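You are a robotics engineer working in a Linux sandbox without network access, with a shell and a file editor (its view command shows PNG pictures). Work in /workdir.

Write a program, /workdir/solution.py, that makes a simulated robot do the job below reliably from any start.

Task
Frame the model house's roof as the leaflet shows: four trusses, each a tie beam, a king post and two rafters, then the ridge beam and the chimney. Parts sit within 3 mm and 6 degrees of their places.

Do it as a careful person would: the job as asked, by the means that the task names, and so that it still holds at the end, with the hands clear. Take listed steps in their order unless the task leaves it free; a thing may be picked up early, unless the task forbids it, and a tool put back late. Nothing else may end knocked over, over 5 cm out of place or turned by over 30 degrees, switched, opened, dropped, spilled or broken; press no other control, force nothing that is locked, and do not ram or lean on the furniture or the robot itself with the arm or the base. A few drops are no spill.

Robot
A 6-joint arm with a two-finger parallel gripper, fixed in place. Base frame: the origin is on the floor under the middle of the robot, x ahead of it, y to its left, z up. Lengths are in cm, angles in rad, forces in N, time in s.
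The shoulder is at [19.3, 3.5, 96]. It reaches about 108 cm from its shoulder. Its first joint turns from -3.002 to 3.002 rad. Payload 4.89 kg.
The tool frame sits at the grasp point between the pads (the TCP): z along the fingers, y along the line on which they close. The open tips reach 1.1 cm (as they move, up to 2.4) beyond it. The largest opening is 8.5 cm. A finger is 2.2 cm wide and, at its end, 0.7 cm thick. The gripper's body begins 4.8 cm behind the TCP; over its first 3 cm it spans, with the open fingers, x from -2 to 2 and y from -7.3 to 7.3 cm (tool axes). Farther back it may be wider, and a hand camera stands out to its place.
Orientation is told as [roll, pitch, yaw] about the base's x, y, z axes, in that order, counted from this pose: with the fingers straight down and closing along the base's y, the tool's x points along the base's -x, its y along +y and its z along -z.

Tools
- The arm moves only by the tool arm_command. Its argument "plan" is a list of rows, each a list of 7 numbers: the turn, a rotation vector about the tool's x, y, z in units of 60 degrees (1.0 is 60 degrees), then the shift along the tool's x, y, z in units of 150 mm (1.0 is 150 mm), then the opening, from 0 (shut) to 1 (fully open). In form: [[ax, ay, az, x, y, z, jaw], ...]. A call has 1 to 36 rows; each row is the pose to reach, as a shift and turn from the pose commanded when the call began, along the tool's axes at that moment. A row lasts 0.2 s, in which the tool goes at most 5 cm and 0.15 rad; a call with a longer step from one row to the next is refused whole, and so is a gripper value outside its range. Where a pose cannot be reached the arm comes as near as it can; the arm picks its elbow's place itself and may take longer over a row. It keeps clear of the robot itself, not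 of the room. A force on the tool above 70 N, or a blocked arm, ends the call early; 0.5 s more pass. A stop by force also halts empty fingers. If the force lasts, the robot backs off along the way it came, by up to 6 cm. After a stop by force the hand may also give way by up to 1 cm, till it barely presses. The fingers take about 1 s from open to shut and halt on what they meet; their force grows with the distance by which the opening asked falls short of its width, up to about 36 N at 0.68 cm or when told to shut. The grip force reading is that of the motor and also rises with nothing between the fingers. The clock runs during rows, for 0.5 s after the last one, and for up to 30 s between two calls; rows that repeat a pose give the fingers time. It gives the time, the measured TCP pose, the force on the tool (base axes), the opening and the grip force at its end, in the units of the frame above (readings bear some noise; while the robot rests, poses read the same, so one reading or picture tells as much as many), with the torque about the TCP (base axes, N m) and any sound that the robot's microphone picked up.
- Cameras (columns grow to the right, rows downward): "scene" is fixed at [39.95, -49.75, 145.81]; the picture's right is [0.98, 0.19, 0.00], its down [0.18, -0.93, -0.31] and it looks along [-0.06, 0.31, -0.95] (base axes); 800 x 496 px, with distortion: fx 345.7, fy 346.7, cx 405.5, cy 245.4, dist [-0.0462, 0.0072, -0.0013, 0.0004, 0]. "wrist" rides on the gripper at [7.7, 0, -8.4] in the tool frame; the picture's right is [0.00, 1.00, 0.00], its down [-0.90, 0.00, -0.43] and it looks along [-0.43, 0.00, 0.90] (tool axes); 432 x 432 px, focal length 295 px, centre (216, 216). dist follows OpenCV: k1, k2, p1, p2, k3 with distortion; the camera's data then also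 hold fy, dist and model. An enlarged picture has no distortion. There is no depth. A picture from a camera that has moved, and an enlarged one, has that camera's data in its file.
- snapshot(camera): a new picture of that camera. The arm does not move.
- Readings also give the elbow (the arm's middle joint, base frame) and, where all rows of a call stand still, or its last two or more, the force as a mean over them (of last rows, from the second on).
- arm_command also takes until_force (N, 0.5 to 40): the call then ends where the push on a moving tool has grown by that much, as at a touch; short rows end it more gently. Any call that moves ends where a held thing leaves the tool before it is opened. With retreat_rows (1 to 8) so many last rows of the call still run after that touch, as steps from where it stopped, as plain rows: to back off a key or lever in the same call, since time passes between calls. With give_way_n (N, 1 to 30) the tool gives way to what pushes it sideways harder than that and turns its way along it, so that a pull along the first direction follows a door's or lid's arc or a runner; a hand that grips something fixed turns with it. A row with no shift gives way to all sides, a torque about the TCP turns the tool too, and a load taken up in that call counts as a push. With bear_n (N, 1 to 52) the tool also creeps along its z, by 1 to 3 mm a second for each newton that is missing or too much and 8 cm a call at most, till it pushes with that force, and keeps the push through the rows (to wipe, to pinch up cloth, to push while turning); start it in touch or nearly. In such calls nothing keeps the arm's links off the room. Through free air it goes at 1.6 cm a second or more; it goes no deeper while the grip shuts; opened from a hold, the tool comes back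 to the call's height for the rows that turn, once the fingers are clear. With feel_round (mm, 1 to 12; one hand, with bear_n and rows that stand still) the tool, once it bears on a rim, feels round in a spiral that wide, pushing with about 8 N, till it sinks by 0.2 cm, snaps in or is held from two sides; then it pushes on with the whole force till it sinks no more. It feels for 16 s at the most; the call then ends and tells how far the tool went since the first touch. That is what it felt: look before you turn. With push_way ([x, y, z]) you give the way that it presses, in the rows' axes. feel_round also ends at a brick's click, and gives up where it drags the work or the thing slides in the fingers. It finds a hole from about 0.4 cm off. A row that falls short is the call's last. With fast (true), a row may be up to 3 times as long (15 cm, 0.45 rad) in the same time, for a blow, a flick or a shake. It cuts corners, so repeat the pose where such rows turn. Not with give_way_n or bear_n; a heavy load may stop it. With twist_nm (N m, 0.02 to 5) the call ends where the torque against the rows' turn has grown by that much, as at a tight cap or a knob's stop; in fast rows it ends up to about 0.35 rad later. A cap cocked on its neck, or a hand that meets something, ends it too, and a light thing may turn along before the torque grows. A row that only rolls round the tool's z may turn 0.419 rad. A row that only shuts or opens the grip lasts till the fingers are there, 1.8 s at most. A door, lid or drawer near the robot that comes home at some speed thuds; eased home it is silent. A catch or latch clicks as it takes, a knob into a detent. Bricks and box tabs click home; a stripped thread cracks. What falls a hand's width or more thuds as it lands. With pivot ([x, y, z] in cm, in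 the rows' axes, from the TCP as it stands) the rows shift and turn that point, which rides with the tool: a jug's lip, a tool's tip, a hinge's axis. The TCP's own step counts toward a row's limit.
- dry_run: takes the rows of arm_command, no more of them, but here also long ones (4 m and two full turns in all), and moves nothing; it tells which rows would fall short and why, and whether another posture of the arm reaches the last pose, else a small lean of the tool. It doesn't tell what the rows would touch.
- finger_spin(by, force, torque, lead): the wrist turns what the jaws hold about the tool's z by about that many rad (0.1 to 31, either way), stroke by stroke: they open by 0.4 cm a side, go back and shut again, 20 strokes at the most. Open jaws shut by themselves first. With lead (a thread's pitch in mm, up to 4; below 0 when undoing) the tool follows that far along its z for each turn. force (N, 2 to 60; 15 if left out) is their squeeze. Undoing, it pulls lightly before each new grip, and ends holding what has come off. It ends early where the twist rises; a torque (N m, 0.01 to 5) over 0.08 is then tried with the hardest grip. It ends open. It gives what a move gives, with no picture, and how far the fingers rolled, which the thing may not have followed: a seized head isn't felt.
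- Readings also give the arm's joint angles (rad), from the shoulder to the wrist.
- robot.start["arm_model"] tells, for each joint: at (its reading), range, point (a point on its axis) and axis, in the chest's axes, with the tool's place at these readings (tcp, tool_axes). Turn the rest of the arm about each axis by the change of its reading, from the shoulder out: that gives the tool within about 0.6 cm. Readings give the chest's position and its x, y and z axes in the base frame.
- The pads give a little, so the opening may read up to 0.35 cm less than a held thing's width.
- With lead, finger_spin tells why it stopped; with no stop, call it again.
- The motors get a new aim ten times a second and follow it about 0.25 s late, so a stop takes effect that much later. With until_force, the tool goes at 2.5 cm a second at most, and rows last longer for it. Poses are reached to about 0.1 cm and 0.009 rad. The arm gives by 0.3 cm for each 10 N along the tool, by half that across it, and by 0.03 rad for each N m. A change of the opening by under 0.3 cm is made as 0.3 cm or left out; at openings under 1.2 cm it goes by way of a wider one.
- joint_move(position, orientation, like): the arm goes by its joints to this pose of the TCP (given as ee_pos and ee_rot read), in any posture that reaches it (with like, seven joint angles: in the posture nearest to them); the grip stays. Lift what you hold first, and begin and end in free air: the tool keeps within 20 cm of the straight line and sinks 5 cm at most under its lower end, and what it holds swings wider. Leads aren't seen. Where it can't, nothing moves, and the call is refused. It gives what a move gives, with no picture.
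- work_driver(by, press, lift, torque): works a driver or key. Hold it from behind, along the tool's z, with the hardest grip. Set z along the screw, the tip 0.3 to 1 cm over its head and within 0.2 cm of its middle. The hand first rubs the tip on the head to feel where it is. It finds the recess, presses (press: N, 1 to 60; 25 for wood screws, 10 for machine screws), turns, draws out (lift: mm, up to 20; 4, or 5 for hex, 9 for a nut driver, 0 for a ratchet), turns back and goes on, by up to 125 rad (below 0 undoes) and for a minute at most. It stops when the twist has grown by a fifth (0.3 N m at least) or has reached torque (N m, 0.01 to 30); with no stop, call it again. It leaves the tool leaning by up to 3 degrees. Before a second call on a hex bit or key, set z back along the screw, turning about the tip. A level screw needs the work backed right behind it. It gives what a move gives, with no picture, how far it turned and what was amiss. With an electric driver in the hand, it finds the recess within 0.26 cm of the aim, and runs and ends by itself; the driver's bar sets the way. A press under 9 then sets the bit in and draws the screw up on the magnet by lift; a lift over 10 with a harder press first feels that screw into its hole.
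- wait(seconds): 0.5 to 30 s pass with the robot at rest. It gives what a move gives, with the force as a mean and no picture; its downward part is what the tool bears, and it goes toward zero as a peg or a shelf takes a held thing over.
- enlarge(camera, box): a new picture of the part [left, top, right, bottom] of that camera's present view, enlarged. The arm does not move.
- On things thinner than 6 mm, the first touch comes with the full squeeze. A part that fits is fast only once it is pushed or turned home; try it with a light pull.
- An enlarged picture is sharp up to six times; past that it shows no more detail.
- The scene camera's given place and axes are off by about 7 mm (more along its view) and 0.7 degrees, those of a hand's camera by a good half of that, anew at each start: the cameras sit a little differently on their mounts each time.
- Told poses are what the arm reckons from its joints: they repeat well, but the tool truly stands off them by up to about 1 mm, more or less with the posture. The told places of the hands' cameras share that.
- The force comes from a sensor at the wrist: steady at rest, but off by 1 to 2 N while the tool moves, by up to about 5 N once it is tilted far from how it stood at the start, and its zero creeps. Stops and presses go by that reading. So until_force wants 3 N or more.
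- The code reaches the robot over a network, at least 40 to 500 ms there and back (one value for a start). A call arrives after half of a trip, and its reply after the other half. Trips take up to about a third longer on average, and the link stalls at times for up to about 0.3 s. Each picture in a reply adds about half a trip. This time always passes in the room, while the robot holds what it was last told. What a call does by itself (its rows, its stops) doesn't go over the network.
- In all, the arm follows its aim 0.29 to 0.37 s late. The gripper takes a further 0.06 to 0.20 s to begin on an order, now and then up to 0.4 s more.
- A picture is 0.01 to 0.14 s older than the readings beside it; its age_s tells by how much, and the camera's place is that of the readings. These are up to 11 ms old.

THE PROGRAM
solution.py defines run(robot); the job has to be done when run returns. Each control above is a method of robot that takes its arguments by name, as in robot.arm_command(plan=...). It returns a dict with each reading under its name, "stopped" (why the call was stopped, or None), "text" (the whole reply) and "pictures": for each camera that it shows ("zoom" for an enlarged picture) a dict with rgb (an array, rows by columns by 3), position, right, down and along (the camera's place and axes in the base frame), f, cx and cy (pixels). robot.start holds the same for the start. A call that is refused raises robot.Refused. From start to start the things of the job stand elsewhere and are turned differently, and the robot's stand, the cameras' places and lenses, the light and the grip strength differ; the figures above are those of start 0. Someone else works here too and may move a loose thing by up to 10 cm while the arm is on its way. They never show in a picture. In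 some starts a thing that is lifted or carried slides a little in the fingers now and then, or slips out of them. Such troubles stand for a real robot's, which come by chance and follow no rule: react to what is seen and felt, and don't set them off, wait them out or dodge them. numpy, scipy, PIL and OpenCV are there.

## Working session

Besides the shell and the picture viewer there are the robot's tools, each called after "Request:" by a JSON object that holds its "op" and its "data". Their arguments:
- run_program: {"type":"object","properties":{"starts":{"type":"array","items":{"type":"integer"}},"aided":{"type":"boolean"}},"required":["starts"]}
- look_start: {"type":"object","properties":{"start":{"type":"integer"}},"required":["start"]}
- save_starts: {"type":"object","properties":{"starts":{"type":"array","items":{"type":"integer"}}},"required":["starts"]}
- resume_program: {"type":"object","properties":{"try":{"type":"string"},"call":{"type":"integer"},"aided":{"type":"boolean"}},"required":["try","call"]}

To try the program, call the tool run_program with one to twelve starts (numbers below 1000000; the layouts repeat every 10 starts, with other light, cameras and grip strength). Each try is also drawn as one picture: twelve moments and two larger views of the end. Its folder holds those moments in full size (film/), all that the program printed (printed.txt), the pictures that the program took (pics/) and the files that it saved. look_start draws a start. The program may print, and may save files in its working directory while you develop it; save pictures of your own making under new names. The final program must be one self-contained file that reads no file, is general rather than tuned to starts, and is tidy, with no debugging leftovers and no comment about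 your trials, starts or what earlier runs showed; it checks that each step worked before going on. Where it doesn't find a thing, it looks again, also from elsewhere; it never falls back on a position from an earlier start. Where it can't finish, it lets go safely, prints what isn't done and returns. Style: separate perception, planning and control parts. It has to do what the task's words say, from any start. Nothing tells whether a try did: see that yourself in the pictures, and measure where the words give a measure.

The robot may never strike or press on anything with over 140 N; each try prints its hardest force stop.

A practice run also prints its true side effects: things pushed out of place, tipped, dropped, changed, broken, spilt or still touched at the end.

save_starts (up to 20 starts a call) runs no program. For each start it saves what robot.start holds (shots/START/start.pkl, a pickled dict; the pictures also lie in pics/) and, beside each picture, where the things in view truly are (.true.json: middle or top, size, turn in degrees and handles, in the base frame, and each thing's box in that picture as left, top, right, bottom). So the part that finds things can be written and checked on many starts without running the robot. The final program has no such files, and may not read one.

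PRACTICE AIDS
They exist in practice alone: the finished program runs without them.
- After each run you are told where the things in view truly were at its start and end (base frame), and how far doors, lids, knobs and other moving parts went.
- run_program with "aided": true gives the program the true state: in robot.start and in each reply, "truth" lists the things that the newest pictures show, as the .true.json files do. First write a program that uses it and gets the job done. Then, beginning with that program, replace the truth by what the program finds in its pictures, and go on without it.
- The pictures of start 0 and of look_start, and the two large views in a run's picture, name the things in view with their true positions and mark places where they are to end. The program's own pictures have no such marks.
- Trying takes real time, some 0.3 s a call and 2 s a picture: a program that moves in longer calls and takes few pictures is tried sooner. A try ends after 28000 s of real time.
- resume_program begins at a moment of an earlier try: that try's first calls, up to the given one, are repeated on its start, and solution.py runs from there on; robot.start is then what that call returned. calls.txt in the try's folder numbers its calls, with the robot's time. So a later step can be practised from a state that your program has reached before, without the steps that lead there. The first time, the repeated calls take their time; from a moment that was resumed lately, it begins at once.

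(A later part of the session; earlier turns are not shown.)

View /workdir/v/a.png

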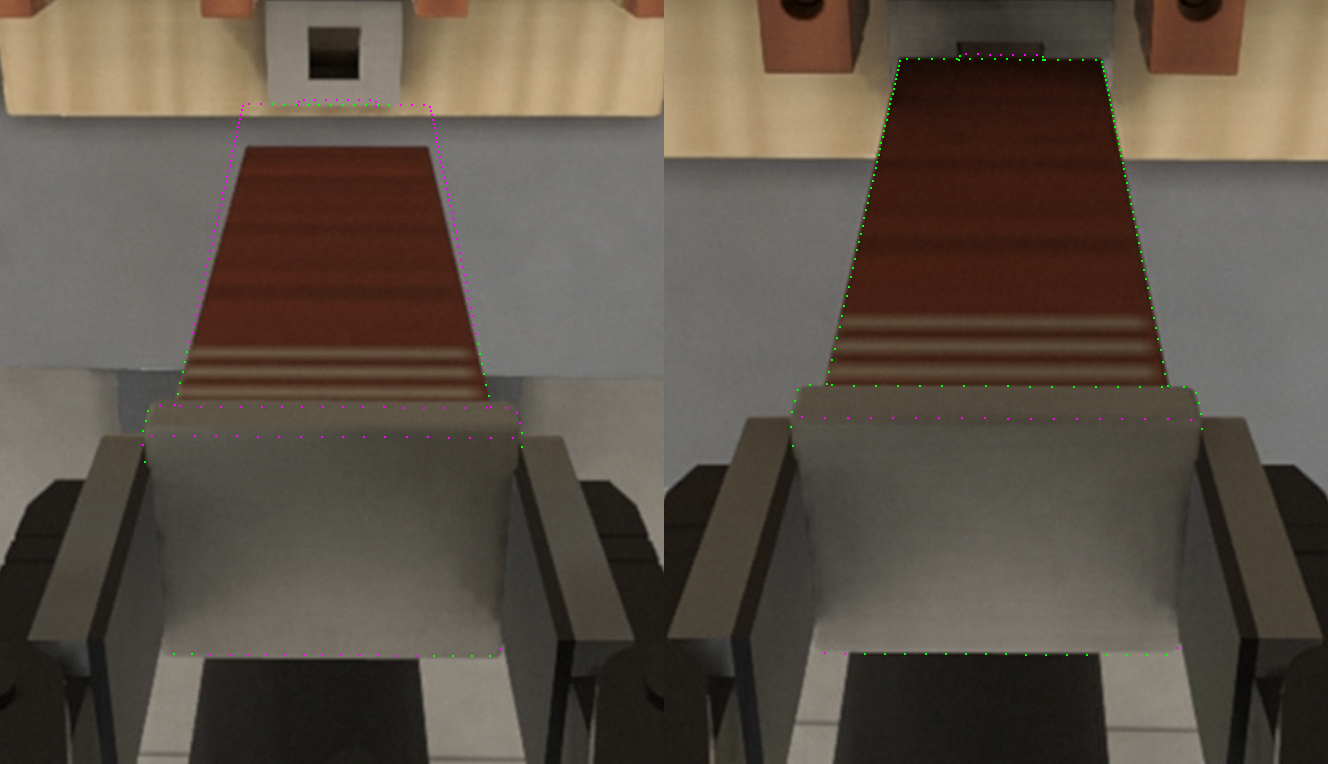

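```bash
cd /workdir && wc -l src/* && cat src/00_head* src/10_geometry* src/20_kit*
```

```text
    19 src/00_head.py
   200 src/10_geometry.py
   210 src/20_kit.py
   203 src/30_fit.py
   196 src/32_find.py
   363 src/34_scene.py
   207 src/40_motion.py
   335 src/50_plan.py
   123 src/60_control.py
   145 src/70_survey.py
   252 src/80_job.py
  2253 total
"""Frames the model house's roof in the leaflet's order.

Four tie beams, four king posts, the four rafters on the chimney's side, the other four, the ridge
beam and the chimney. A part that lies the wrong way for its place is first stood in a square socket
and taken anew.

The file runs from geometry and the kit's drawings over perception, planning and control to the job
itself. Lengths are in cm, angles in rad. A pose is a 4 x 4 matrix.
"""
import contextlib
import copy
import functools
import itertools

import cv2
import numpy as np
from scipy.spatial import ConvexHull, cKDTree
from scipy.spatial.transform import Rotation


# ======================================================================================================
# Geometry
# ======================================================================================================

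X, Y, Z = np.eye(3)
DEG = np.pi / 180
inv = np.linalg.inv


def unit(v):
    v = np.asarray(v, float)
    return v / np.maximum(np.linalg.norm(v, axis=-1, keepdims=True), 1e-12)


def pose(rotation=np.eye(3), position=(0, 0, 0)):
    T = np.eye(4)
    T[:3, :3], T[:3, 3] = rotation, position
    return T


def shift(*position):
    return pose(position=np.ravel(position))


def turn(axis, angle=1.0):
    return pose(cv2.Rodrigues(np.asarray(axis, float) * angle)[0])


def frame(y, z, position=(0, 0, 0)):
    """The pose with this z axis whose y axis lies as near to y as it can."""
    z = unit(z)
    x = unit(np.cross(y, z))
    return pose(np.column_stack([x, np.cross(z, x), z]), position)


def apply(T, points):
    return np.asarray(points, float) @ T[:3, :3].T + T[:3, 3]


def rotation_vector(T):
    return Rotation.from_matrix(T[:3, :3]).as_rotvec()


def apart(A, B):
    """Distance and angle between two poses."""
    cosine = (np.trace(A[:3, :3].T @ B[:3, :3]) - 1) / 2
    return np.linalg.norm(A[:3, 3] - B[:3, 3]), np.arccos(np.clip(cosine, -1, 1))


def blend(A, B, share):
    return pose((A @ turn(rotation_vector(inv(A) @ B), share))[:3, :3], A[:3, 3] + share * (B[:3, 3] - A[:3, 3]))


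def box(x0, x1, y0, y1, z0, z1):
    return np.array(list(itertools.product((x0, x1), (y0, y1), (z0, z1))), float)


def prism(outline, half_width):
    """An outline in the x-z plane, drawn out along y."""
    return np.array([(x, y, z) for x, z in outline for y in (-half_width, half_width)], float)


def rings(x, y, levels, sides=20):
    """A round, upright solid through circles given as (radius, height)."""
    angles = np.arange(sides) * 2 * np.pi / sides
    return np.array([(x + r * np.cos(a), y + r * np.sin(a), z) for r, z in levels for a in angles])


def scattered(points, count):
    """So many of the points, each as far as can be from those before it."""
    distance, chosen = np.linalg.norm(points - points.mean(0), axis=1), []
    for _ in range(count):
        chosen.append(points[distance.argmax()])
        to_last = np.linalg.norm(points - chosen[-1], axis=1)
        distance = np.minimum(distance, to_last) if len(chosen) > 1 else to_last
    return np.array(chosen)


def faces_of(points):
    """Planes (n, d) of a convex hull, with n . p + d <= 0 inside, and its edges as (i, j, n1, n2)."""
    hull = ConvexHull(points)
    edges = {}
    for a, neighbours in enumerate(hull.neighbors):
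        for b in neighbours:
            if hull.equations[a, :3] @ hull.equations[b, :3] < 0.9999:
                ends = tuple(sorted(set(hull.simplices[a]) & set(hull.simplices[b])))
                edges[ends] = (*ends, hull.equations[a, :3], hull.equations[b, :3])
    first = np.unique(np.round(hull.equations, 5) + 0.0, axis=0, return_index=True)[1]
    return hull.equations[first], [edges[key] for key in sorted(edges)]


def steps(a, b, spacing):
    """Evenly spaced points between two points, the ends left out."""
    count = int(np.ceil(np.linalg.norm(b - a) / spacing))
    return a + np.outer((np.arange(count) + 0.5) / count, b - a)


class Shape:
    """A rigid body made of convex blocks and round pegs, with the rims of holes drawn on its faces.

    blocks and pegs are lists of corner points; a rim is (closed outline, normal of its face).
    """

    def __init__(self, blocks, pegs=(), rims=(), spacing=0.23):
        self.hulls = [np.asarray(points, float) for points in (*blocks, *pegs)]
        self.block_count = len(blocks)
        described = [faces_of(points) for points in self.hulls]
        self.planes = [planes for planes, _ in described]
        self.corners = np.vstack(self.hulls)
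        self.centre = (self.corners.min(0) + self.corners.max(0)) / 2
        self.radius = np.linalg.norm(self.corners - self.centre, axis=1).max()
        self.balls = np.array([(*p.mean(0), np.linalg.norm(p - p.mean(0), axis=1).max()) for p in self.hulls])
        self.thickness = np.array([np.ptp(points, axis=0).min() for points in self.hulls])
        self._sample_edges(described, rims, spacing)
        self._sample_surface(described)

    def depth(self, points, skip=None):
        """About the distance of points from the body; below zero inside."""
        found = [(points @ planes[:, :3].T + planes[:, 3]).max(1) for k, planes in enumerate(self.planes) if k != skip]
        return np.min(found, axis=0) if found else np.full(len(points), np.inf)

    def _exposed(self, k, point, normal, other):
        """The normal of the surface that truly meets an edge of block k where a neighbour hides its own."""
        for j, planes in enumerate(self.planes[:self.block_count]):
            height = planes[:, :3] @ point + planes[:, 3]
            through = planes[np.abs(height) < 0.01, :3]
            if j != k and height.max() < 0.01 and len(through) and (through @ normal).min() < -0.99:
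                beside = through[(through @ normal > -0.99) & (through @ other > 0.3)]
                return beside[0] if len(beside) else -normal
        return normal

    def _sample_edges(self, described, rims, spacing):
        rows = []
        for k, (points, (_, edges)) in enumerate(zip(self.hulls, described)):
            is_peg = k >= self.block_count
            for i, j, n1, n2 in edges:
                along = unit(points[j] - points[i])
                for p in steps(points[i], points[j], 0.13 if is_peg else spacing):
                    if is_peg:
                        if p[2] > points[:, 2].min() + 0.01:
                            rows.append((*p, *along, *n1, *n2, PEG, k))
                        continue
                    m1, m2 = self._exposed(k, p, n1, n2), self._exposed(k, p, n2, n1)
                    if m1 @ m2 < 0.99:
                        rows.append((*p, *along, *m1, *m2, CORNER, k))
        for outline, normal in rims:
            for a, b in zip(outline, np.roll(outline, -1, axis=0)):
                rows += [(*p, *unit(b - a), *normal, *normal, RIM, 0) for p in steps(a, b, 0.13)]
        self._edges = np.array(rows)
        self.keep_edges(slice(None))

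    def keep_edges(self, which):
        self._edges = self._edges[which]
        self.edge_points, self.edge_along, self.edge_n1, self.edge_n2 = np.split(self._edges[:, :12], 4, axis=1)
        self.edge_kind, self.edge_hull = self._edges[:, 12:].astype(int).T

    def _sample_surface(self, described):
        found, spacing = [], max(0.35, self.radius / 45)
        for k, (points, (planes, edges)) in enumerate(zip(self.hulls, described)):
            if k >= self.block_count:
                low, high = points.min(0), points.max(0)
                cloud = rings(*(low + high)[:2] / 2, [((high - low)[0] / 2, z) for z in
                                                      np.arange(high[2], low[2], -spacing)], 6)
            else:
                grid = np.stack(np.meshgrid(*[np.arange(a + 0.05, b, spacing) for a, b in
                                              zip(points.min(0), points.max(0))]), -1).reshape(-1, 3)
                height = grid @ planes[:, :3].T + planes[:, 3]
                nearest, below = height.argmax(1), height.max(1)
                skin = (grid - below[:, None] * planes[nearest, :3])[(below < 0) & (below > -spacing)]
                cloud = np.vstack([points, skin, *[steps(points[i], points[j], spacing) for i, j, _, _ in edges]])
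            found.append(cloud[self.depth(cloud, skip=k) > -0.02])
        self.surface = np.vstack(found)

    def meet(self, k, eye, rays, inset=0.0):
        """How far along each ray from the eye, in the body's own frame, hull k begins; infinite where it is missed."""
        planes = self.planes[k]
        rate = rays @ planes[:, :3].T
        meet = -(planes[:, :3] @ eye + planes[:, 3] + inset) / np.where(np.abs(rate) < 1e-9, 1e-9, rate)
        enter = np.where(rate <= -1e-9, meet, 0).max(-1)
        return np.where(enter < np.where(rate > -1e-9, meet, np.inf).min(-1), enter, np.inf)

    def hides(self, T, eye, points):
        """Which of the points this body, standing at T, hides from the eye."""
        back = inv(T)
        eye, points = apply(back, eye), apply(back, points)
        length = np.linalg.norm(points - eye, axis=1)
        rays = (points - eye) / length[:, None]
        to_balls = self.balls[:, :3] - eye
        reach = rays @ to_balls.T
        near = ((to_balls ** 2).sum(1) - reach ** 2 < self.balls[:, 3] ** 2) & (reach - self.balls[:, 3] < length[:, None])
        hidden = np.zeros(len(points), bool)
        for k in np.flatnonzero(near.any(0)):
            which = np.flatnonzero(near[:, k])
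            hidden[which] |= self.meet(k, eye, rays[which], 0.015) < length[which] - 0.03
        return hidden


CORNER, PEG, RIM = range(3)


# ======================================================================================================
# The kit: what its pieces look like, how they can rest and where they belong
# ======================================================================================================

TRUSS_Y = (-9.0, -3.0, 3.0, 9.0)
BASE_TOP, WALL_X, WALL_TOP, WALL_DOWEL_TOP = 1.2, 9.2, 5.2, 7.7
TIE_TOP, RIDGE_HEIGHT = WALL_TOP + 1.4, 1.7
SOCKET_X, SOCKET_TOP, HOLDER_TOP, SOCKET_DEPTH = -12.4, 3.2, 2.0, 2.0
POST_TENON, POST_ARM_TOP, POST_ARM_X, POST_TOP = 1.2, 4.75, 1.8, 8.5
POST_PITCH, STAND_TOP, RACK_PLATE = 4.7, 1.8, 0.6
RAFTER_END, RAFTER_TOP, RAFTER_BLOCK = 4.775, 2.6, 1.6
FOOT_KNEE, HEAD_KNEE = RAFTER_END - 2.1, -RAFTER_END + 1.85
FOOT_HOLE, HEAD_HOLE = RAFTER_END - 1.2, -RAFTER_END + 0.95
RAFTER_RISE = 2 * RAFTER_TOP - RAFTER_BLOCK
RAFTER_SLOPE = np.arctan2(RAFTER_RISE, FOOT_KNEE - HEAD_KNEE)
CHIMNEY_TENON = 1.95
LEAFLET_DEPTH = 14.6


def dowel(x, y, z0, z1, radius=0.27):
    return rings(x, y, [(radius, z0), (radius, z1 - 0.2), (radius - 0.1, z1)])


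def round_hole(x, z, side, radius=0.32):
    return rings(x, 0, [(radius, z)], 16), side * Z


def square_hole(x, z, side, half):
    return np.array([(x + a * half, b * half, z) for a, b in ((-1, -1), (1, -1), (1, 1), (-1, 1))]), side * Z


def house_shape():
    """Origin on the table midway between the walls; the chimney's socket lies towards -x."""
    walls = [box(x - 0.8, x + 0.8, -10.5, 10.5, BASE_TOP, WALL_TOP) for x in (-WALL_X, WALL_X)]
    socket = box(SOCKET_X - 1.7, SOCKET_X + 1.7, -2.2, 2.2, BASE_TOP, SOCKET_TOP)
    dowels = [dowel(x, y, WALL_TOP, WALL_DOWEL_TOP) for x in (-WALL_X, WALL_X) for y in TRUSS_Y]
    return Shape([box(-15, 11.5, -11.5, 11.5, 0, BASE_TOP), *walls, socket], dowels,
                 [square_hole(SOCKET_X, SOCKET_TOP, 1, 0.84)], 0.37)


def tie_shape():
    rims = [rim for s in (1, -1) for rim in (round_hole(-WALL_X, 0.7 * s, s, 0.31), round_hole(WALL_X, 0.7 * s, s, 0.31),
                                             square_hole(0, 0.7 * s, s, 0.41))]
    return Shape([box(-10.4, 10.4, -0.7, 0.7, -0.7, 0.7)], rims=rims, spacing=0.37)


def ridge_shape():
    rims = [round_hole(x, RIDGE_HEIGHT / 2 * s, s, 0.33) for s in (1, -1) for x in TRUSS_Y]
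    return Shape([box(-10.8, 10.8, -0.75, 0.75, -RIDGE_HEIGHT / 2, RIDGE_HEIGHT / 2)], rims=rims, spacing=0.37)


def post_shape():
    """Origin at the end of the tenon; the arms reach along x."""
    arms = [prism([(0.74 * s, 2.8), (2.7 * s, 4.1), (2.7 * s, POST_ARM_TOP), (0.74 * s, POST_ARM_TOP)], 0.7)
            for s in (-1, 1)]
    dowels = [dowel(0, 0, POST_TOP, 9.8)] + [dowel(s * POST_ARM_X, 0, POST_ARM_TOP, 5.92) for s in (-1, 1)]
    return Shape([box(-0.74, 0.74, -0.7, 0.7, POST_TENON, POST_TOP), *arms,
                  box(-0.38, 0.38, -0.38, 0.38, 0, POST_TENON)], dowels)


def rafter_shape():
    """Origin in the middle; the foot, which is the longer block, lies towards +x and -z."""
    low, high, block = -RAFTER_TOP, RAFTER_TOP, RAFTER_BLOCK
    bar = prism([(FOOT_KNEE, low), (FOOT_KNEE, low + block), (HEAD_KNEE, high), (HEAD_KNEE, high - block)], 0.7)
    rims = [round_hole(FOOT_HOLE, low, -1), round_hole(FOOT_HOLE, low + block, 1),
            round_hole(HEAD_HOLE, high, 1), round_hole(HEAD_HOLE, high - block, -1)]
    return Shape([box(FOOT_KNEE, RAFTER_END, -0.7, 0.7, low, low + block), bar,
                  box(-RAFTER_END, HEAD_KNEE, -0.7, 0.7, high - block, high)], rims=rims, spacing=0.19)


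def chimney_shape():
    """Origin at the end of the tenon; the broad sides face along x."""
    return Shape([box(-1.38, 1.38, -1.78, 1.78, CHIMNEY_TENON, 12.45), box(-1.6, 1.6, -2, 2, 12.45, 13),
                  box(-0.8, 0.8, -0.8, 0.8, 0, CHIMNEY_TENON)])


def rack_shape():
    pins = [dowel(x, (i - 1.5) * POST_PITCH, z, z + 0.6, 0.2) for i in range(4) for x, z in ((-3.4, RACK_PLATE), (3.95, 4.2))]
    return Shape([box(-5.03, 5.9, -9.5, 9.5, 0, RACK_PLATE), box(3.16, 4.75, -9.5, 9.5, RACK_PLATE, 4.2)], pins, spacing=0.37)


def stand_shape():
    return Shape([box(-3, 3, -9.5, 9.5, 0, 0.4), box(-2, 2, -9.5, 9.5, 0.4, STAND_TOP)], spacing=0.37)


def holder_shape():
    return Shape([box(-2.2, 2.2, -2.2, 2.2, 0, HOLDER_TOP)], rims=[square_hole(0, HOLDER_TOP, 1, 0.87)])


def leaflet_shape():
    """Origin in the middle of the lower edge; the sheet leans towards +x."""
    sheet = prism([(0, 0.3), (0.3, 0.15), (LEAFLET_DEPTH + 0.3, 27.85), (LEAFLET_DEPTH, 28)], 21)
    return Shape([sheet, box(0.4, LEAFLET_DEPTH, -21, 21, 0, 0.3)], spacing=0.8)


SHAPES = {"house": house_shape(), "tie": tie_shape(), "ridge": ridge_shape(), "post": post_shape(),
          "rafter": rafter_shape(), "chimney": chimney_shape(), "rack": rack_shape(), "stand": stand_shape(),
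          "holder": holder_shape(), "leaflet": leaflet_shape()}
COUNTS = {"house": 1, "leaflet": 1, "chimney": 1, "post": 4, "stand": 1, "rack": 2, "holder": 1, "tie": 4, "ridge": 1,
          "rafter": 8}
PARTS = ("tie", "post", "rafter", "ridge", "chimney")


class Body:
    """One thing in the room, or one that rides with the hand. A built-in part has the house as its bearer."""

    def __init__(self, kind, T, shape=None, rides=False):
        self.kind, self.T, self.shape, self.rides = kind, T, shape or SHAPES[kind], rides
        self.flat, self.merit, self.bearer = True, 1.0, None
        self.sunk, self.examined, self.views = 0.0, False, []

    @property
    def middle(self):
        return apply(self.T, self.shape.centre)

    @property
    def corners(self):
        return apply(self.T, self.shape.corners)


HALF_TURNS = [turn(axis, np.pi) for axis in (Z, X, Y)]
SYMMETRIES = {"tie": HALF_TURNS, "ridge": HALF_TURNS, "post": HALF_TURNS[:1], "chimney": HALF_TURNS[:1], "rafter": []}


class Place:
    """Where a part belongs, in the house's frame.

    The part goes down onto its pegs or into its hole by the depth; till then it keeps off its neighbours by the berth.
    Joints are (point, the place of what it meets there).
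    """

    def __init__(self, name, kind, T, depth, joints=(), berth=np.zeros(3)):
        self.name, self.kind, self.depth, self.joints, self.berth = name, kind, depth, joints, berth
        self.T, self.poses = T, [T] + [T @ S for S in SYMMETRIES[kind]]


def leaflet_steps():
    """The places to be filled, step by step."""
    foot_z = TIE_TOP - POST_TENON
    ties = [Place(f"tie beam {n}", "tie", shift(0, y, TIE_TOP - 0.7), WALL_DOWEL_TOP - WALL_TOP)
            for n, y in enumerate(TRUSS_Y, 1)]
    posts = [Place(f"king post {n}", "post", shift(0, y, foot_z), POST_TENON, [((0, y, TIE_TOP), tie)])
             for n, (y, tie) in enumerate(zip(TRUSS_Y, ties), 1)]
    rafters = [[Place(f"rafter {n} on the {name} side", "rafter",
                      shift(side * (WALL_X - FOOT_HOLE), y, TIE_TOP + RAFTER_TOP) @ turn(Z, np.pi * (side < 0)), 1.2,
                      [((side * WALL_X, y, TIE_TOP), None), ((side * POST_ARM_X, y, foot_z + POST_ARM_TOP + 1), post)],
                      0.4 * side * X)
                for n, (y, post) in enumerate(zip(TRUSS_Y, posts), 1)] for side, name in ((-1, "chimney's"), (1, "far"))]
    ridge = Place("ridge beam", "ridge", shift(0, 0, foot_z + POST_TOP + RIDGE_HEIGHT / 2) @ turn(Z, np.pi / 2), 1.3,
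                  [((0, y, foot_z + POST_TOP + 1), post) for y, post in zip(TRUSS_Y, posts)])
    chimney = Place("chimney", "chimney", shift(SOCKET_X, 0, SOCKET_TOP - CHIMNEY_TENON), CHIMNEY_TENON)
    return [ties, posts, *rafters, [ridge], [chimney]]


STEPS = leaflet_steps()
# How each part stands in a square socket, counted from the middle of the socket's floor.
STANDING = {"rafter": [turn(Y, -s * np.pi / 2) @ shift(s * RAFTER_END, 0, -s * (RAFTER_TOP - RAFTER_BLOCK / 2)) for s in (1, -1)],
            "tie": [turn(Y, -s * np.pi / 2) @ shift(s * 10.4, 0, 0) for s in (1, -1)],
            "ridge": [], "post": [np.eye(4)], "chimney": [np.eye(4)]}
# How far a rafter that stands on its foot or on its head leans over, in the holder and in the house's tighter socket.
LEANS = {("rafter", "holder"): (1.8 * DEG, 4.9 * DEG), ("rafter", "house"): (0.4 * DEG, 3.4 * DEG)}


# The hand, in the tool frame

PAD_THICKNESS = 0.1


def fingertip(gap):
    """How far the tips reach beyond the TCP."""
    return min(2.4, 1.1 + np.sqrt(5.715 ** 2 - (gap / 2 - 0.46) ** 2) - 4.28)


def hand_boxes(gap):
    """Boxes that enclose the hand, as (pose, half sizes); those of the fingers stand on the +y side only."""
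    def upright(x, y0, y1, z0, z1):
        return shift(0, (y0 + y1) / 2, (z0 + z1) / 2), np.array([x, (y1 - y0) / 2, (z1 - z0) / 2])

    def link(a, b, x, radius):
        a, b = np.r_[0, a], np.r_[0, b]
        return frame(np.cross(b - a, X), b - a, (a + b) / 2), np.array([x, radius, np.linalg.norm(b - a) / 2 + 0.7 * radius])

    side, tip = gap / 2, fingertip(gap)
    swing = np.arctan2(3.76, 4.3) - np.arcsin((side - 0.46) / 5.715)
    knuckle = (3.06 + 3.15 * np.cos(swing) + 0.41 * np.sin(swing), -8.32 + 3.15 * np.sin(swing) - 0.41 * np.cos(swing))
    heel, root = (side + 2.55, tip - 5.05), (side + 0.8, tip - 4.45)
    return [upright(1.1, side, side + 0.7, tip - 3.8, tip), upright(1.0, side + 0.7, side + 1.35, tip - 4.4, tip - 0.7),
            link(root, heel, 1.35, 0.65), link(heel, knuckle, 1.4, 0.7), link((1.27, -7.67), root, 1.95, 0.6),
            upright(2.0, -4.0, 4.0, -7.8, -4.8), upright(3.8, -4.3, 4.3, -14.2, -7.4),
            (shift(8.2, 0, -9.5) @ turn(Y, -0.445), np.array([1.8, 1.8, 1.5])),
            (shift(-5.0, 0, -9.6), np.array([1.9, 1.9, 2.1])),
            (shift(5.4, 0, -11.0) @ turn(Y, -0.445), np.array([2.2, 0.7, 0.7]))]


@functools.lru_cache(None)
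def hand_shape(gap, margin=0.1):
    corners = [apply(T, box(*np.outer(half + margin, (-1, 1)).ravel())) for T, half in hand_boxes(gap)[:6]]
    return Shape(corners + [points * (1, -1, 1) for points in corners[:5]], spacing=0.5)


def pads_shape(gap):
    """The two fingertips, with only the straight edges that frame their black gripping faces."""
    tip = fingertip(gap)
    shape = Shape([box(-1.1, 1.1, s * gap / 2, s * (gap / 2 + 0.7), tip - 3.8, tip) for s in (-1, 1)], spacing=0.1)
    x, y, z = shape.edge_points.T
    kept = (np.abs(y) < gap / 2 + 0.01) & (z > tip - 3.3) & ((np.abs(x) < 0.7) | (z < tip - 0.4))
    y += PAD_THICKNESS * np.sign(y) * (x > 1.09)
    shape.keep_edges(kept)
    return shape
```

```bash
cd /workdir && cat src/30_fit* src/32_find*
```

```text
# ======================================================================================================
# Perception: pictures, and laying a drawing over them
# ======================================================================================================

BRIGHTNESS_AND_HUES = np.array([[1 / 3, 1 / 3, 1 / 3], [1, -1, 0], [0.5, 0.5, -1]], np.float32).T
POSTURE_ERROR, BY_PAINT = 0.05, 0.5
FLAT = np.array([1.0, 1.0, 0.001, 0.0001, 0.0001, 0.3])
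FREE = np.array([1.0, 1.0, 0.7, 0.25, 0.25, 0.3])


def camera_pose(picture):
    axes = np.column_stack([picture["right"], picture["down"], picture["along"]])
    return pose(Rotation.from_matrix(axes).as_matrix(), picture["position"])


class Lens:
    """What all pictures of the hand camera share: its seat on the tool and the colour that it gives the table."""

    def __init__(self, picture, tool):
        self.told, self.error = inv(tool) @ camera_pose(picture), np.eye(4)
        self.f, self.size = picture["f"], picture["rgb"].shape[1]
        self.table_colour = None

    @property
    def seat(self):
        return self.told @ self.error

    def pixels(self, points):
        """Where points, given in the tool frame, show in the whole picture or come nearest to it."""
        seen = apply(inv(self.seat), points)
        return np.clip(seen[:, :2] / np.maximum(seen[:, 2:], 1) * self.f + self.size / 2, 0, self.size)


class View:
    """One picture. offset is how far the hand truly stood off its told place."""

    def __init__(self, picture, lens, gap):
        self.lens, self.told, self.offset = lens, camera_pose(picture), np.zeros(3)
        self.rgb, self.f = picture["rgb"], picture["f"]
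        self.centre = np.array([picture["cx"], picture["cy"]]) - 0.5
        self.size = np.array(self.rgb.shape[1::-1])
        self.tool, self.gap = self.told @ inv(lens.told), gap
        self.riders = [Body("hand", self.tool, hand_shape(round(gap, 1)), rides=True)]
        self.tones = cv2.GaussianBlur(self.rgb.astype(np.float32), (0, 0), 0.8) @ BRIGHTNESS_AND_HUES
        self.sketches, self.painted = {}, (None, None)

    @property
    def T(self):
        return self.told @ self.lens.error

    @property
    def paints(self):
        if self.painted[0] is not self.lens.table_colour:
            self.painted = self.lens.table_colour, paint_shares(self.rgb, self.lens.table_colour)
        return self.painted[1]

    def place(self, body):
        """Where the hand, at this picture's posture, would have to reckon the body to be."""
        return body.T if body.rides else shift(-self.offset) @ body.T

    def project(self, points):
        """Pixels and depths of points."""
        seen = apply(inv(self.T), points)
        return seen[..., :2] / np.maximum(seen[..., 2:], 0.01) * self.f + self.centre, seen[..., 2]

    def rays(self, pixels):
        """Directions through pixels, one unit deep."""
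        flat = (pixels - self.centre) / self.f
        return np.concatenate([flat, np.ones_like(flat[..., :1])], -1) @ self.T[:3, :3].T

    def shows(self, points, blockers):
        """Which points lie in the picture with nothing in front of them."""
        pixels, depth = self.project(points)
        shown = (pixels > 4).all(1) & (pixels < self.size - 5).all(1) & (depth > 1)
        eye = self.T[:3, 3]
        for body in blockers if shown.any() else ():
            to_body, which = body.middle - eye, np.flatnonzero(shown)
            if len(which) and (np.linalg.norm(np.cross(unit(points[which] - eye), to_body), axis=1) < body.shape.radius).any():
                shown[which] = ~body.shape.hides(body.T, eye, points[which])
        return shown


class Trace:
    """The edges of one body that one view should show, and where the picture has them."""

    def __init__(self, view, body, others):
        self.view, self.body, shape = view, body, body.shape
        to_eye = apply(inv(body.T), view.T[:3, 3]) - shape.edge_points
        thickness = shape.thickness[shape.edge_hull] * view.f / np.linalg.norm(to_eye, axis=1)
        grazing = np.clip(3 / thickness, 0.06, 0.3) * (shape.edge_kind != PEG)
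        one, other = ((unit(to_eye) * normal).sum(1) > grazing for normal in (shape.edge_n1, shape.edge_n2))
        which = np.flatnonzero(np.where(shape.edge_kind == PEG, one != other, one | other))
        blockers = [body] + [b for b in (*view.riders, *others) if b is not body and body.kind != "pads"]
        self.which = which[view.shows(apply(body.T, shape.edge_points[which]), blockers)]
        self.outline = (one != other)[self.which]
        self.telling = self.outline | (shape.edge_kind[self.which] == RIM)

    def search(self, reach):
        """Looks across each edge, reach cm to either side, for the nearest clear step.

        From afar that is where the body's paint ends, from near by it is any step in tone.
        """
        view, T, shape = self.view, self.view.place(self.body), self.body.shape
        self.points = apply(T, shape.edge_points[self.which])
        self.pixels, depth = view.project(self.points)
        self.scale = view.f / np.maximum(depth, 1)
        along, outward = (view.project(self.points + 0.01 * way[self.which] @ T[:3, :3].T)[0] - self.pixels
                          for way in (shape.edge_along, shape.edge_n1 + shape.edge_n2))
        self.length = np.minimum(1, 100 * np.linalg.norm(along, axis=1) / self.scale)
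        along = unit(along)
        self.across = along[:, ::-1] * (1, -1)
        self.across *= np.where((self.across * outward).sum(1) < 0, -1, 1)[:, None]
        self.reach = np.clip(reach * self.scale, 2.0, 60)[:, None]
        span = np.arange(-int(self.reach.max()) - 3, int(self.reach.max()) + 4)
        line = self.pixels[:, None] + span[:, None] * self.across[:, None]

        def profile(layer, zoom=1.0):
            return sum(cv2.remap(layer, (zoom * (line + side * along[:, None])).astype(np.float32), None, cv2.INTER_LINEAR,
                                 borderMode=cv2.BORDER_REPLICATE) for side in (-1.5, 0, 1.5)) / 3

        if reach > BY_PAINT:
            paint = profile(view.paints[LOOKS[self.body.kind][0]], 0.5)
            painted = (shape.edge_hull == 0) if self.body.kind in TWO_TONED else shape.edge_kind == CORNER
            step = 0.5 * np.maximum(paint[:, :-2] - paint[:, 2:], 0) * (self.outline & painted[self.which])[:, None]
        else:
            tones = profile(view.tones)
            step = np.linalg.norm(tones[:, 2:] - tones[:, :-2], axis=2) / (tones[:, 1:-1, 0] + 30)
        before, here, after, span = step[:, :-2], step[:, 1:-1], step[:, 2:], span[2:-2]
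        merit = ((here >= before) & (here > after) & (np.abs(span) <= self.reach)) * np.minimum(here, 0.2)
        best = np.arange(len(merit)), (merit * np.exp(-(span / self.reach) ** 2)).argmax(1)
        before, here, after = before[best], here[best], after[best]
        self.miss = span[best[1]] + np.clip((before - after) / np.minimum(before - 2 * here + after, -1e-9) / 2, -0.5, 0.5)
        self.clarity = (merit[best] > 0) * here ** 4 / (here ** 4 + 0.07 ** 4)
        return self

    def tally(self):
        """For each kind of edge, how much of it the picture bears out, and how much of it there is."""
        weight = self.search(0.12).length * self.telling
        good = weight * self.clarity / (1 + (self.miss / (1.5 * self.noise)) ** 4)
        return np.array([np.bincount(self.body.shape.edge_kind[self.which], amount, 3) for amount in (good, weight)])

    @property
    def noise(self):
        return np.hypot(0.55, 0.025 * self.scale)


def traces(bodies, views, others):
    found = [Trace(view, body, others) for view in views for body in bodies if not body.rides or body in view.riders]
    return [trace for trace in found if len(trace.which) >= 5]


def fit(spreads, views, others, reaches, axes=np.eye(3), drift=POSTURE_ERROR, lens_spread=None):
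    """Moves bodies till their edges lie on those of the pictures; what they bear goes with them.

    spreads tells for each body how far off it may be: three shifts and three turns, in the given axes.
    The views' offsets are found along with them, and so is the camera's seat if it has a lens_spread.
    """
    bodies, lens = list(spreads), views[0].lens
    standing = [body for body in dict.fromkeys([*bodies, *others]) if not body.rides]
    first_view = 6 * len(bodies)
    first_lens = first_view + 3 * len(views)
    spread = np.concatenate([*spreads.values(), np.full(3 * len(views), drift),
                             np.zeros(6) if lens_spread is None else lens_spread])
    stiffness = 1 / np.maximum(spread, 1e-6) ** 2
    moved, found = np.zeros(len(spread)), None
    moved[first_view:first_lens] = np.ravel([view.offset for view in views]) * (drift > 0)
    for reach in reaches:
        found = found or traces(bodies, views, standing)
        normal, pull = np.diag(stiffness), -stiffness * moved
        for trace in found:
            view, body = trace.search(reach).view, trace.body
            seen = apply(inv(view.T), trace.points)
            slope = np.column_stack([trace.across, -(trace.across * seen[:, :2]).sum(1) / seen[:, 2]]) * trace.scale[:, None]
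            world = slope @ view.T[:3, :3].T
            J, slots = [-world * (not body.rides), -slope, -np.cross(seen, slope)], []
            for mover in (body, body.bearer) if body.bearer in spreads else (body,):
                J += [world @ axes, np.cross(trace.points - mover.middle, world) @ axes]
                slots += [6 * bodies.index(mover) + k for k in range(6)]
            J, slots = np.hstack(J), np.r_[first_view + 3 * views.index(view) + np.arange(3), first_lens + np.arange(6), slots]
            tolerance = np.maximum(trace.noise, trace.reach[:, 0] / (1.5 if reach > BY_PAINT else 3))
            weight = trace.clarity * trace.length / (1 + (trace.miss / tolerance) ** 2) / (2 * trace.noise) ** 2
            normal[np.ix_(slots, slots)] += J.T @ (J * weight[:, None])
            pull[slots] += J.T @ (weight * trace.miss)
        change = np.linalg.solve(normal, pull)
        moved += change
        for body, step in zip(bodies, change[:first_view].reshape(-1, 6)):
            motion = shift(body.middle + axes @ step[:3]) @ turn(axes @ step[3:]) @ shift(-body.middle)
            for carried in [body] + [b for b in standing if b.bearer is body]:
                carried.T = motion @ carried.T
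        for view, step in zip(views, change[first_view:first_lens].reshape(-1, 3)):
            view.offset = view.offset + step
        if lens_spread is not None:
            lens.error = lens.error @ shift(change[-6:-3]) @ turn(change[-3:])
        if reach > 0.25:
            found = None


def agreement(body, views, others):
    """The share of a body's outline that the pictures bear out, and the share of it that they could."""
    good, total = np.sum([np.zeros((2, 3))] + [trace.tally() for trace in traces([body], views, others)], axis=(0, 2))
    return good / max(total, 1e-9), total / (0.25 * (body.shape.edge_kind != PEG).sum())


# ======================================================================================================
# Perception: finding things by their colour
# ======================================================================================================

# Logarithms of red over green, green over blue and brightness, each against the table's; and their spreads.
PAINTS = {"grey": ((0.0, 0.0, -0.1), (0.04, 0.05, 0.22)), "white": ((0.04, 0.09, 0.6), (0.04, 0.06, 0.2)),
          "pale": ((0.13, 0.29, 0.5), (0.035, 0.07, 0.35)), "tan": ((0.26, 0.36, 0.1), (0.04, 0.07, 0.35)),
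          "red": ((0.51, 0.41, -0.25), (0.06, 0.07, 0.35)), "brick": ((0.58, 0.22, -0.6), (0.08, 0.05, 0.35)),
          "dark": ((0.3, 0.25, -0.85), (0.08, 0.08, 0.25)), "black": ((0.0, 0.05, -0.9), (0.08, 0.08, 0.3))}
# For each kind: its own paint, the paints of what may be in front of it, and the fineness of the search in cm.
LOOKS = {"house": ("pale", (), 1.0), "leaflet": ("white", ("pale", "tan", "red", "brick", "dark"), 1.5),
         "chimney": ("brick", ("white",), 0.5), "post": ("dark", ("tan",), 0.4), "stand": ("tan", ("dark",), 0.5),
         "rack": ("tan", ("red",), 0.7), "holder": ("tan", ("red",), 0.4), "tie": ("pale", (), 0.45),
         "ridge": ("white", (), 0.45), "rafter": ("red", (), 0.4), "pads": ("black", (), 0)}
TWO_TONED = ("house", "leaflet", "chimney")
ALSO_PAINTED = {"house": ("white", "tan"), "leaflet": tuple(PAINTS), "chimney": ("red", "dark", "white"),
                "post": ("brick", "red", "tan"), "stand": ("pale",), "rack": ("pale", "dark"),
                "holder": ("pale", "dark"), "tie": ("white", "tan"), "ridge": (), "rafter": ("brick", "dark", "tan"),
                "hand": tuple(PAINTS)}
LONG_AXIS = {"tie": X, "ridge": X, "post": Z, "chimney": Z, "rafter": unit((FOOT_HOLE - HEAD_HOLE, 0, -RAFTER_RISE))}
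LOOKALIKES = {"tie": turn(X, np.pi / 2), "ridge": turn(X, np.pi / 2), "rafter": turn(Y, np.pi)}


def log_colours(rgb):
    red, green, blue = np.moveaxis(np.log(np.asarray(rgb, np.float32) + 4), -1, 0)
    return np.stack([red - green, green - blue, green], -1)


def table_colour(views):
    """The table is the least yellow of the broad, evenly lit stretches below the hand."""
    colours = np.vstack([log_colours(cv2.blur(view.rgb, (5, 5))[:260:4, ::4]).reshape(-1, 3) for view in views])
    colours = colours[np.abs(colours[:, 2] - np.median(colours[:, 2])) < 0.5]
    warmth = colours[:, 0] + colours[:, 1]
    return np.median(colours[warmth < np.percentile(warmth, 25)], axis=0)


def paint_shares(rgb, table):
    """For every second pixel, how likely each paint is."""
    colours = log_colours(cv2.GaussianBlur(rgb, (0, 0), 0.8)[::2, ::2]) - table
    bare = (np.abs(colours) < (0.04, 0.05, 0.4)).all(-1)
    colours[..., 2] -= np.median(colours[bare, 2]) if bare.mean() > 0.1 else 0
    likely = np.array([(1 + (((colours - mean) / spread) ** 2).sum(-1) / 8) ** -5.5 for mean, spread in PAINTS.values()])
    return dict(zip(PAINTS, (likely / (likely.sum(0) + 1e-4)).astype(np.float32)))


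def sketch(view, body):
    """The depth of a body at every second pixel of a view; infinite where it is not."""
    T = view.place(body)
    if body not in view.sketches or not np.array_equal(view.sketches[body][0], T):
        depths, back = np.full(view.size[::-1] // 2, np.inf, np.float32), inv(T)
        for k, corners in enumerate(body.shape.hulls):
            pixels, depth = view.project(apply(T, corners))
            (u0, v0), (u1, v1) = np.clip([pixels.min(0) / 2, pixels.max(0) / 2 + 1], 0, view.size // 2).astype(int)
            if u1 > u0 and v1 > v0 and depth.max() > 1:
                rays = view.rays(2.0 * np.stack(np.meshgrid(np.arange(u0, u1), np.arange(v0, v1)), -1)) @ back[:3, :3].T
                window = depths[v0:v1, u0:u1]
                np.minimum(window, body.shape.meet(k, apply(back, view.T[:3, 3]), rays), out=window)
        view.sketches[body] = T.copy(), depths if np.isfinite(depths).any() else None
    return view.sketches[body][1]


def votes(view, kind, known):
    """Pixel by pixel: how much speaks for an unknown thing of a kind, and the depth at which known things begin."""
    paint, in_front, _ = LOOKS[kind]
    shares = view.paints
    nearest, explained = np.full_like(shares[paint], 999), np.zeros(shares[paint].shape, np.uint8)
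    for body in (*known, *view.riders):
        depths = sketch(view, body) if body.kind != "pads" else None
        if depths is not None:
            nearest = np.minimum(nearest, depths)
            if paint in ALSO_PAINTED[body.kind] or paint == LOOKS[body.kind][0]:
                explained |= np.isfinite(depths)
    share = shares[paint]
    if kind == "ridge":
        width = int(2 * view.f / (view.T[2, 3] - known[0].T[2, 3])) + 2
        share = cv2.morphologyEx(share, cv2.MORPH_TOPHAT, np.ones((width, width)))
    against = 1 - share - 0.8 * sum(shares[other] for other in in_front)
    return share * (1 - cv2.dilate(explained, np.ones((3, 3)))) - 1.3 * against, cv2.erode(nearest, np.ones((3, 3)))


class Volume:
    """A grid of cells over the table that holds the views' mean vote for an unknown thing in each."""

    def __init__(self, views, kind, known, low, high):
        self.cell, self.low = LOOKS[kind][2], np.array(low, float)
        nx, ny, nz = np.ceil((high - self.low) / self.cell).astype(int) + 1
        total, count = np.zeros((2, nz, ny, nx), np.float32)
        for view in views:
            vote, nearest = votes(view, kind, known)
            blur = max(0.3, self.cell * view.f / np.linalg.norm(view.T[2, 3] - low[2]) / 5)
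            layers = np.dstack([cv2.GaussianBlur(vote, (0, 0), blur), nearest])
            lens = np.array([[view.f / 2, 0, view.centre[0] / 2], [0, view.f / 2, view.centre[1] / 2], [0, 0, 1]])
            matrix = lens @ (inv(view.T) @ pose(self.cell * np.eye(3), self.low))[:3]
            slant = (matrix[2, 0] * np.arange(nx) + matrix[2, 1] * np.arange(ny)[:, None]).astype(np.float32)
            for level in range(nz):
                plane = np.column_stack([matrix[:, :2], matrix[:, 3] + level * matrix[:, 2]])
                warped = cv2.warpPerspective(layers, plane, (int(nx), int(ny)), flags=cv2.INTER_NEAREST | cv2.WARP_INVERSE_MAP)
                depth = slant + np.float32(plane[2, 2])
                seen = (depth > 3) & (depth < warped[..., 1] + 1.5 * self.cell)
                total[level] += warped[..., 0] * seen
                count[level] += seen
        self.values = total / (count + 0.4)

    def best(self, cells, attitudes, probes, ring, count):
        """The best poses that put a body's middle in one of the cells, turned by one of the attitudes."""
        pad = int(np.linalg.norm(ring, axis=1).max() / self.cell) + 2
        values = np.pad(self.values, ((1, 1), (pad, pad), (pad, pad)))
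        values[0] = -1
        strides = np.array([1, values.shape[2], values.shape[1] * values.shape[2]])
        weights = np.r_[np.full(len(probes), 1 / len(probes)), np.full(len(ring), -0.3 / len(ring))].astype(np.float32)
        offsets = np.round(np.vstack([probes, ring]) @ attitudes.transpose(0, 2, 1) / self.cell) @ strides
        offsets, starts = offsets.T.astype(np.int32), ((cells + (pad, pad, 1)) @ strides).astype(np.int32)
        score = sum(values.take(starts[:, None] + offsets[k], mode="clip") for k in range(4)).ravel() * weights[0]
        pairs, done = np.arange(len(score)), 4
        for keep, upto in ((150000, 14), (15000, len(weights)), (count, len(weights))):
            if len(pairs) > keep:
                kept = np.argpartition(-score, keep)[:keep]
                pairs, score = pairs[kept], score[kept]
            where, how = np.divmod(pairs, len(attitudes))
            for k in range(done, upto):
                score += weights[k] * values.take(starts[where] + offsets[k, how], mode="clip")
            done = upto
        order = np.argsort(-score)
        return score[order], attitudes[how[order]], self.low + self.cell * cells[where[order]]


@functools.lru_cache(None)
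def probes_of(kind):
    """Points, counted from its middle, where a thing shows its own paint; and points around it that do not."""
    shape, cell = SHAPES[kind], LOOKS[kind][2]
    low, high = shape.corners.min(0), shape.corners.max(0)
    cloud = np.random.default_rng(0).uniform(low - 2.5 * cell, high + 2.5 * cell, (60000, 3))
    depth = shape.depth(cloud)
    inside, around = depth < -min(0.2, cell / 2), (depth > 1.3 * cell) & (depth < 2 * cell)
    x, y, z = cloud.T
    if kind == "house":
        inside &= (z < BASE_TOP) & ((np.abs(x) < WALL_X - 2.5) | (x < SOCKET_X) & (np.abs(y) > 4))
        around = around & (z > 0) & (z < BASE_TOP) | (depth < 0) & (z > WALL_TOP - 1)
    elif kind == "leaflet":
        inside, around = (depth < 0) & (z > 1) & (z < 18), (depth > 2) & (z > 0) & (z < 1) & (x < 0)
    elif kind == "chimney":
        inside &= (z > CHIMNEY_TENON) & (z < 9)
        around &= z < 9
    elif kind not in PARTS:
        inside &= (np.hypot(x, y) > 1.5) | (kind != "holder")
        around &= (z > 0) & (z < high[2])
    return scattered(cloud[inside], 48) - shape.centre, scattered(cloud[around], 48) - shape.centre


@functools.lru_cache(None)
def attitudes_of(kind, any_way):
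    """The ways in which a thing may be turned: as it was laid out, or any way at all."""
    step = min(10 * DEG, 1.5 * LOOKS[kind][2] / SHAPES[kind].radius)
    yaws = np.array([turn(Z, yaw)[:3, :3] for yaw in np.arange(0, 2 * np.pi, step)])
    if not any_way:
        return yaws[:len(yaws) // (1 if kind in ("house", "rack", "leaflet") else 2) + 1]
    axis = LONG_AXIS[kind]
    level = inv(frame(Y, axis) @ turn(Y, -np.pi / 2))
    rolls = {"rafter": np.arange(0, 360, 22.5), "post": np.arange(0, 180, 22.5), "chimney": (0, 45, 90, 135)}.get(kind, (0,))
    pitches = np.arange(0, 60 * DEG, 1.3 * step)
    pitches = np.r_[pitches, -pitches[1:] if axis is Z else [], [] if kind == "rafter" else -np.pi / 2]
    return np.vstack([yaws @ (turn(Y, pitch) @ turn(X, roll * DEG) @ level)[:3, :3] for pitch in pitches for roll in rolls])


def guesses(views, kind, known, low, high, any_way):
    """Poses at which an unknown thing of a kind may stand, in groups of rivals, the likeliest group first."""
    shape, (probes, ring) = SHAPES[kind], probes_of(kind)
    volume = Volume(views, kind, known, low, high)
    levels = np.arange(len(volume.values))
    if not any_way and kind != "house":
        levels = np.round([(shape.centre[2] - shape.corners[:, 2].min() + RACK_PLATE * (kind == "post")) / volume.cell]).astype(int)
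    size = 2 * int(min(shape.radius / 2, 1 if kind in LONG_AXIS else 9) / volume.cell) + 1
    height = 0 if any_way else int(np.round(np.median(probes[:, 2]) / volume.cell))
    levels = levels[(levels + height >= 0) & (levels + height < len(volume.values))]
    promise = np.array([cv2.blur(np.maximum(volume.values[level + height], 0), (size, size)) for level in levels])
    promise -= 0.01 * volume.cell * levels[:, None, None] * any_way
    attitudes = attitudes_of(kind, any_way)
    first = np.argsort(-promise, axis=None)[:min((promise > 0.08).sum(), 8000000 // len(attitudes))]
    if not len(first):
        return
    z, y, x = np.unravel_index(first, promise.shape)
    scores, turns, middles = volume.best(np.column_stack([x, y, levels[z]]), attitudes, probes, ring, 4000)
    points = probes[:24] @ turns.transpose(0, 2, 1) + middles[:, None]
    left = scores > 0.2
    while left.any():
        leader = left.argmax()
        distance = np.linalg.norm(middles - middles[leader], axis=1)
        rivals, group = np.flatnonzero(left & (distance < 2.5) & (scores > 0.7 * scores[leader])), []
        while len(rivals) and len(group) < (6 if any_way else 3):
            group.append(pose(turns[rivals[0]], middles[rivals[0]]) @ shift(-shape.centre))
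            taken = cKDTree(probes @ turns[rivals[0]].T + middles[rivals[0]])
            rivals = rivals[taken.query(points[rivals])[0].max(1) > 0.2 * shape.radius ** 0.5 + 2 * volume.cell]
        yield scores[leader], group
        left &= distance > 2.5
```

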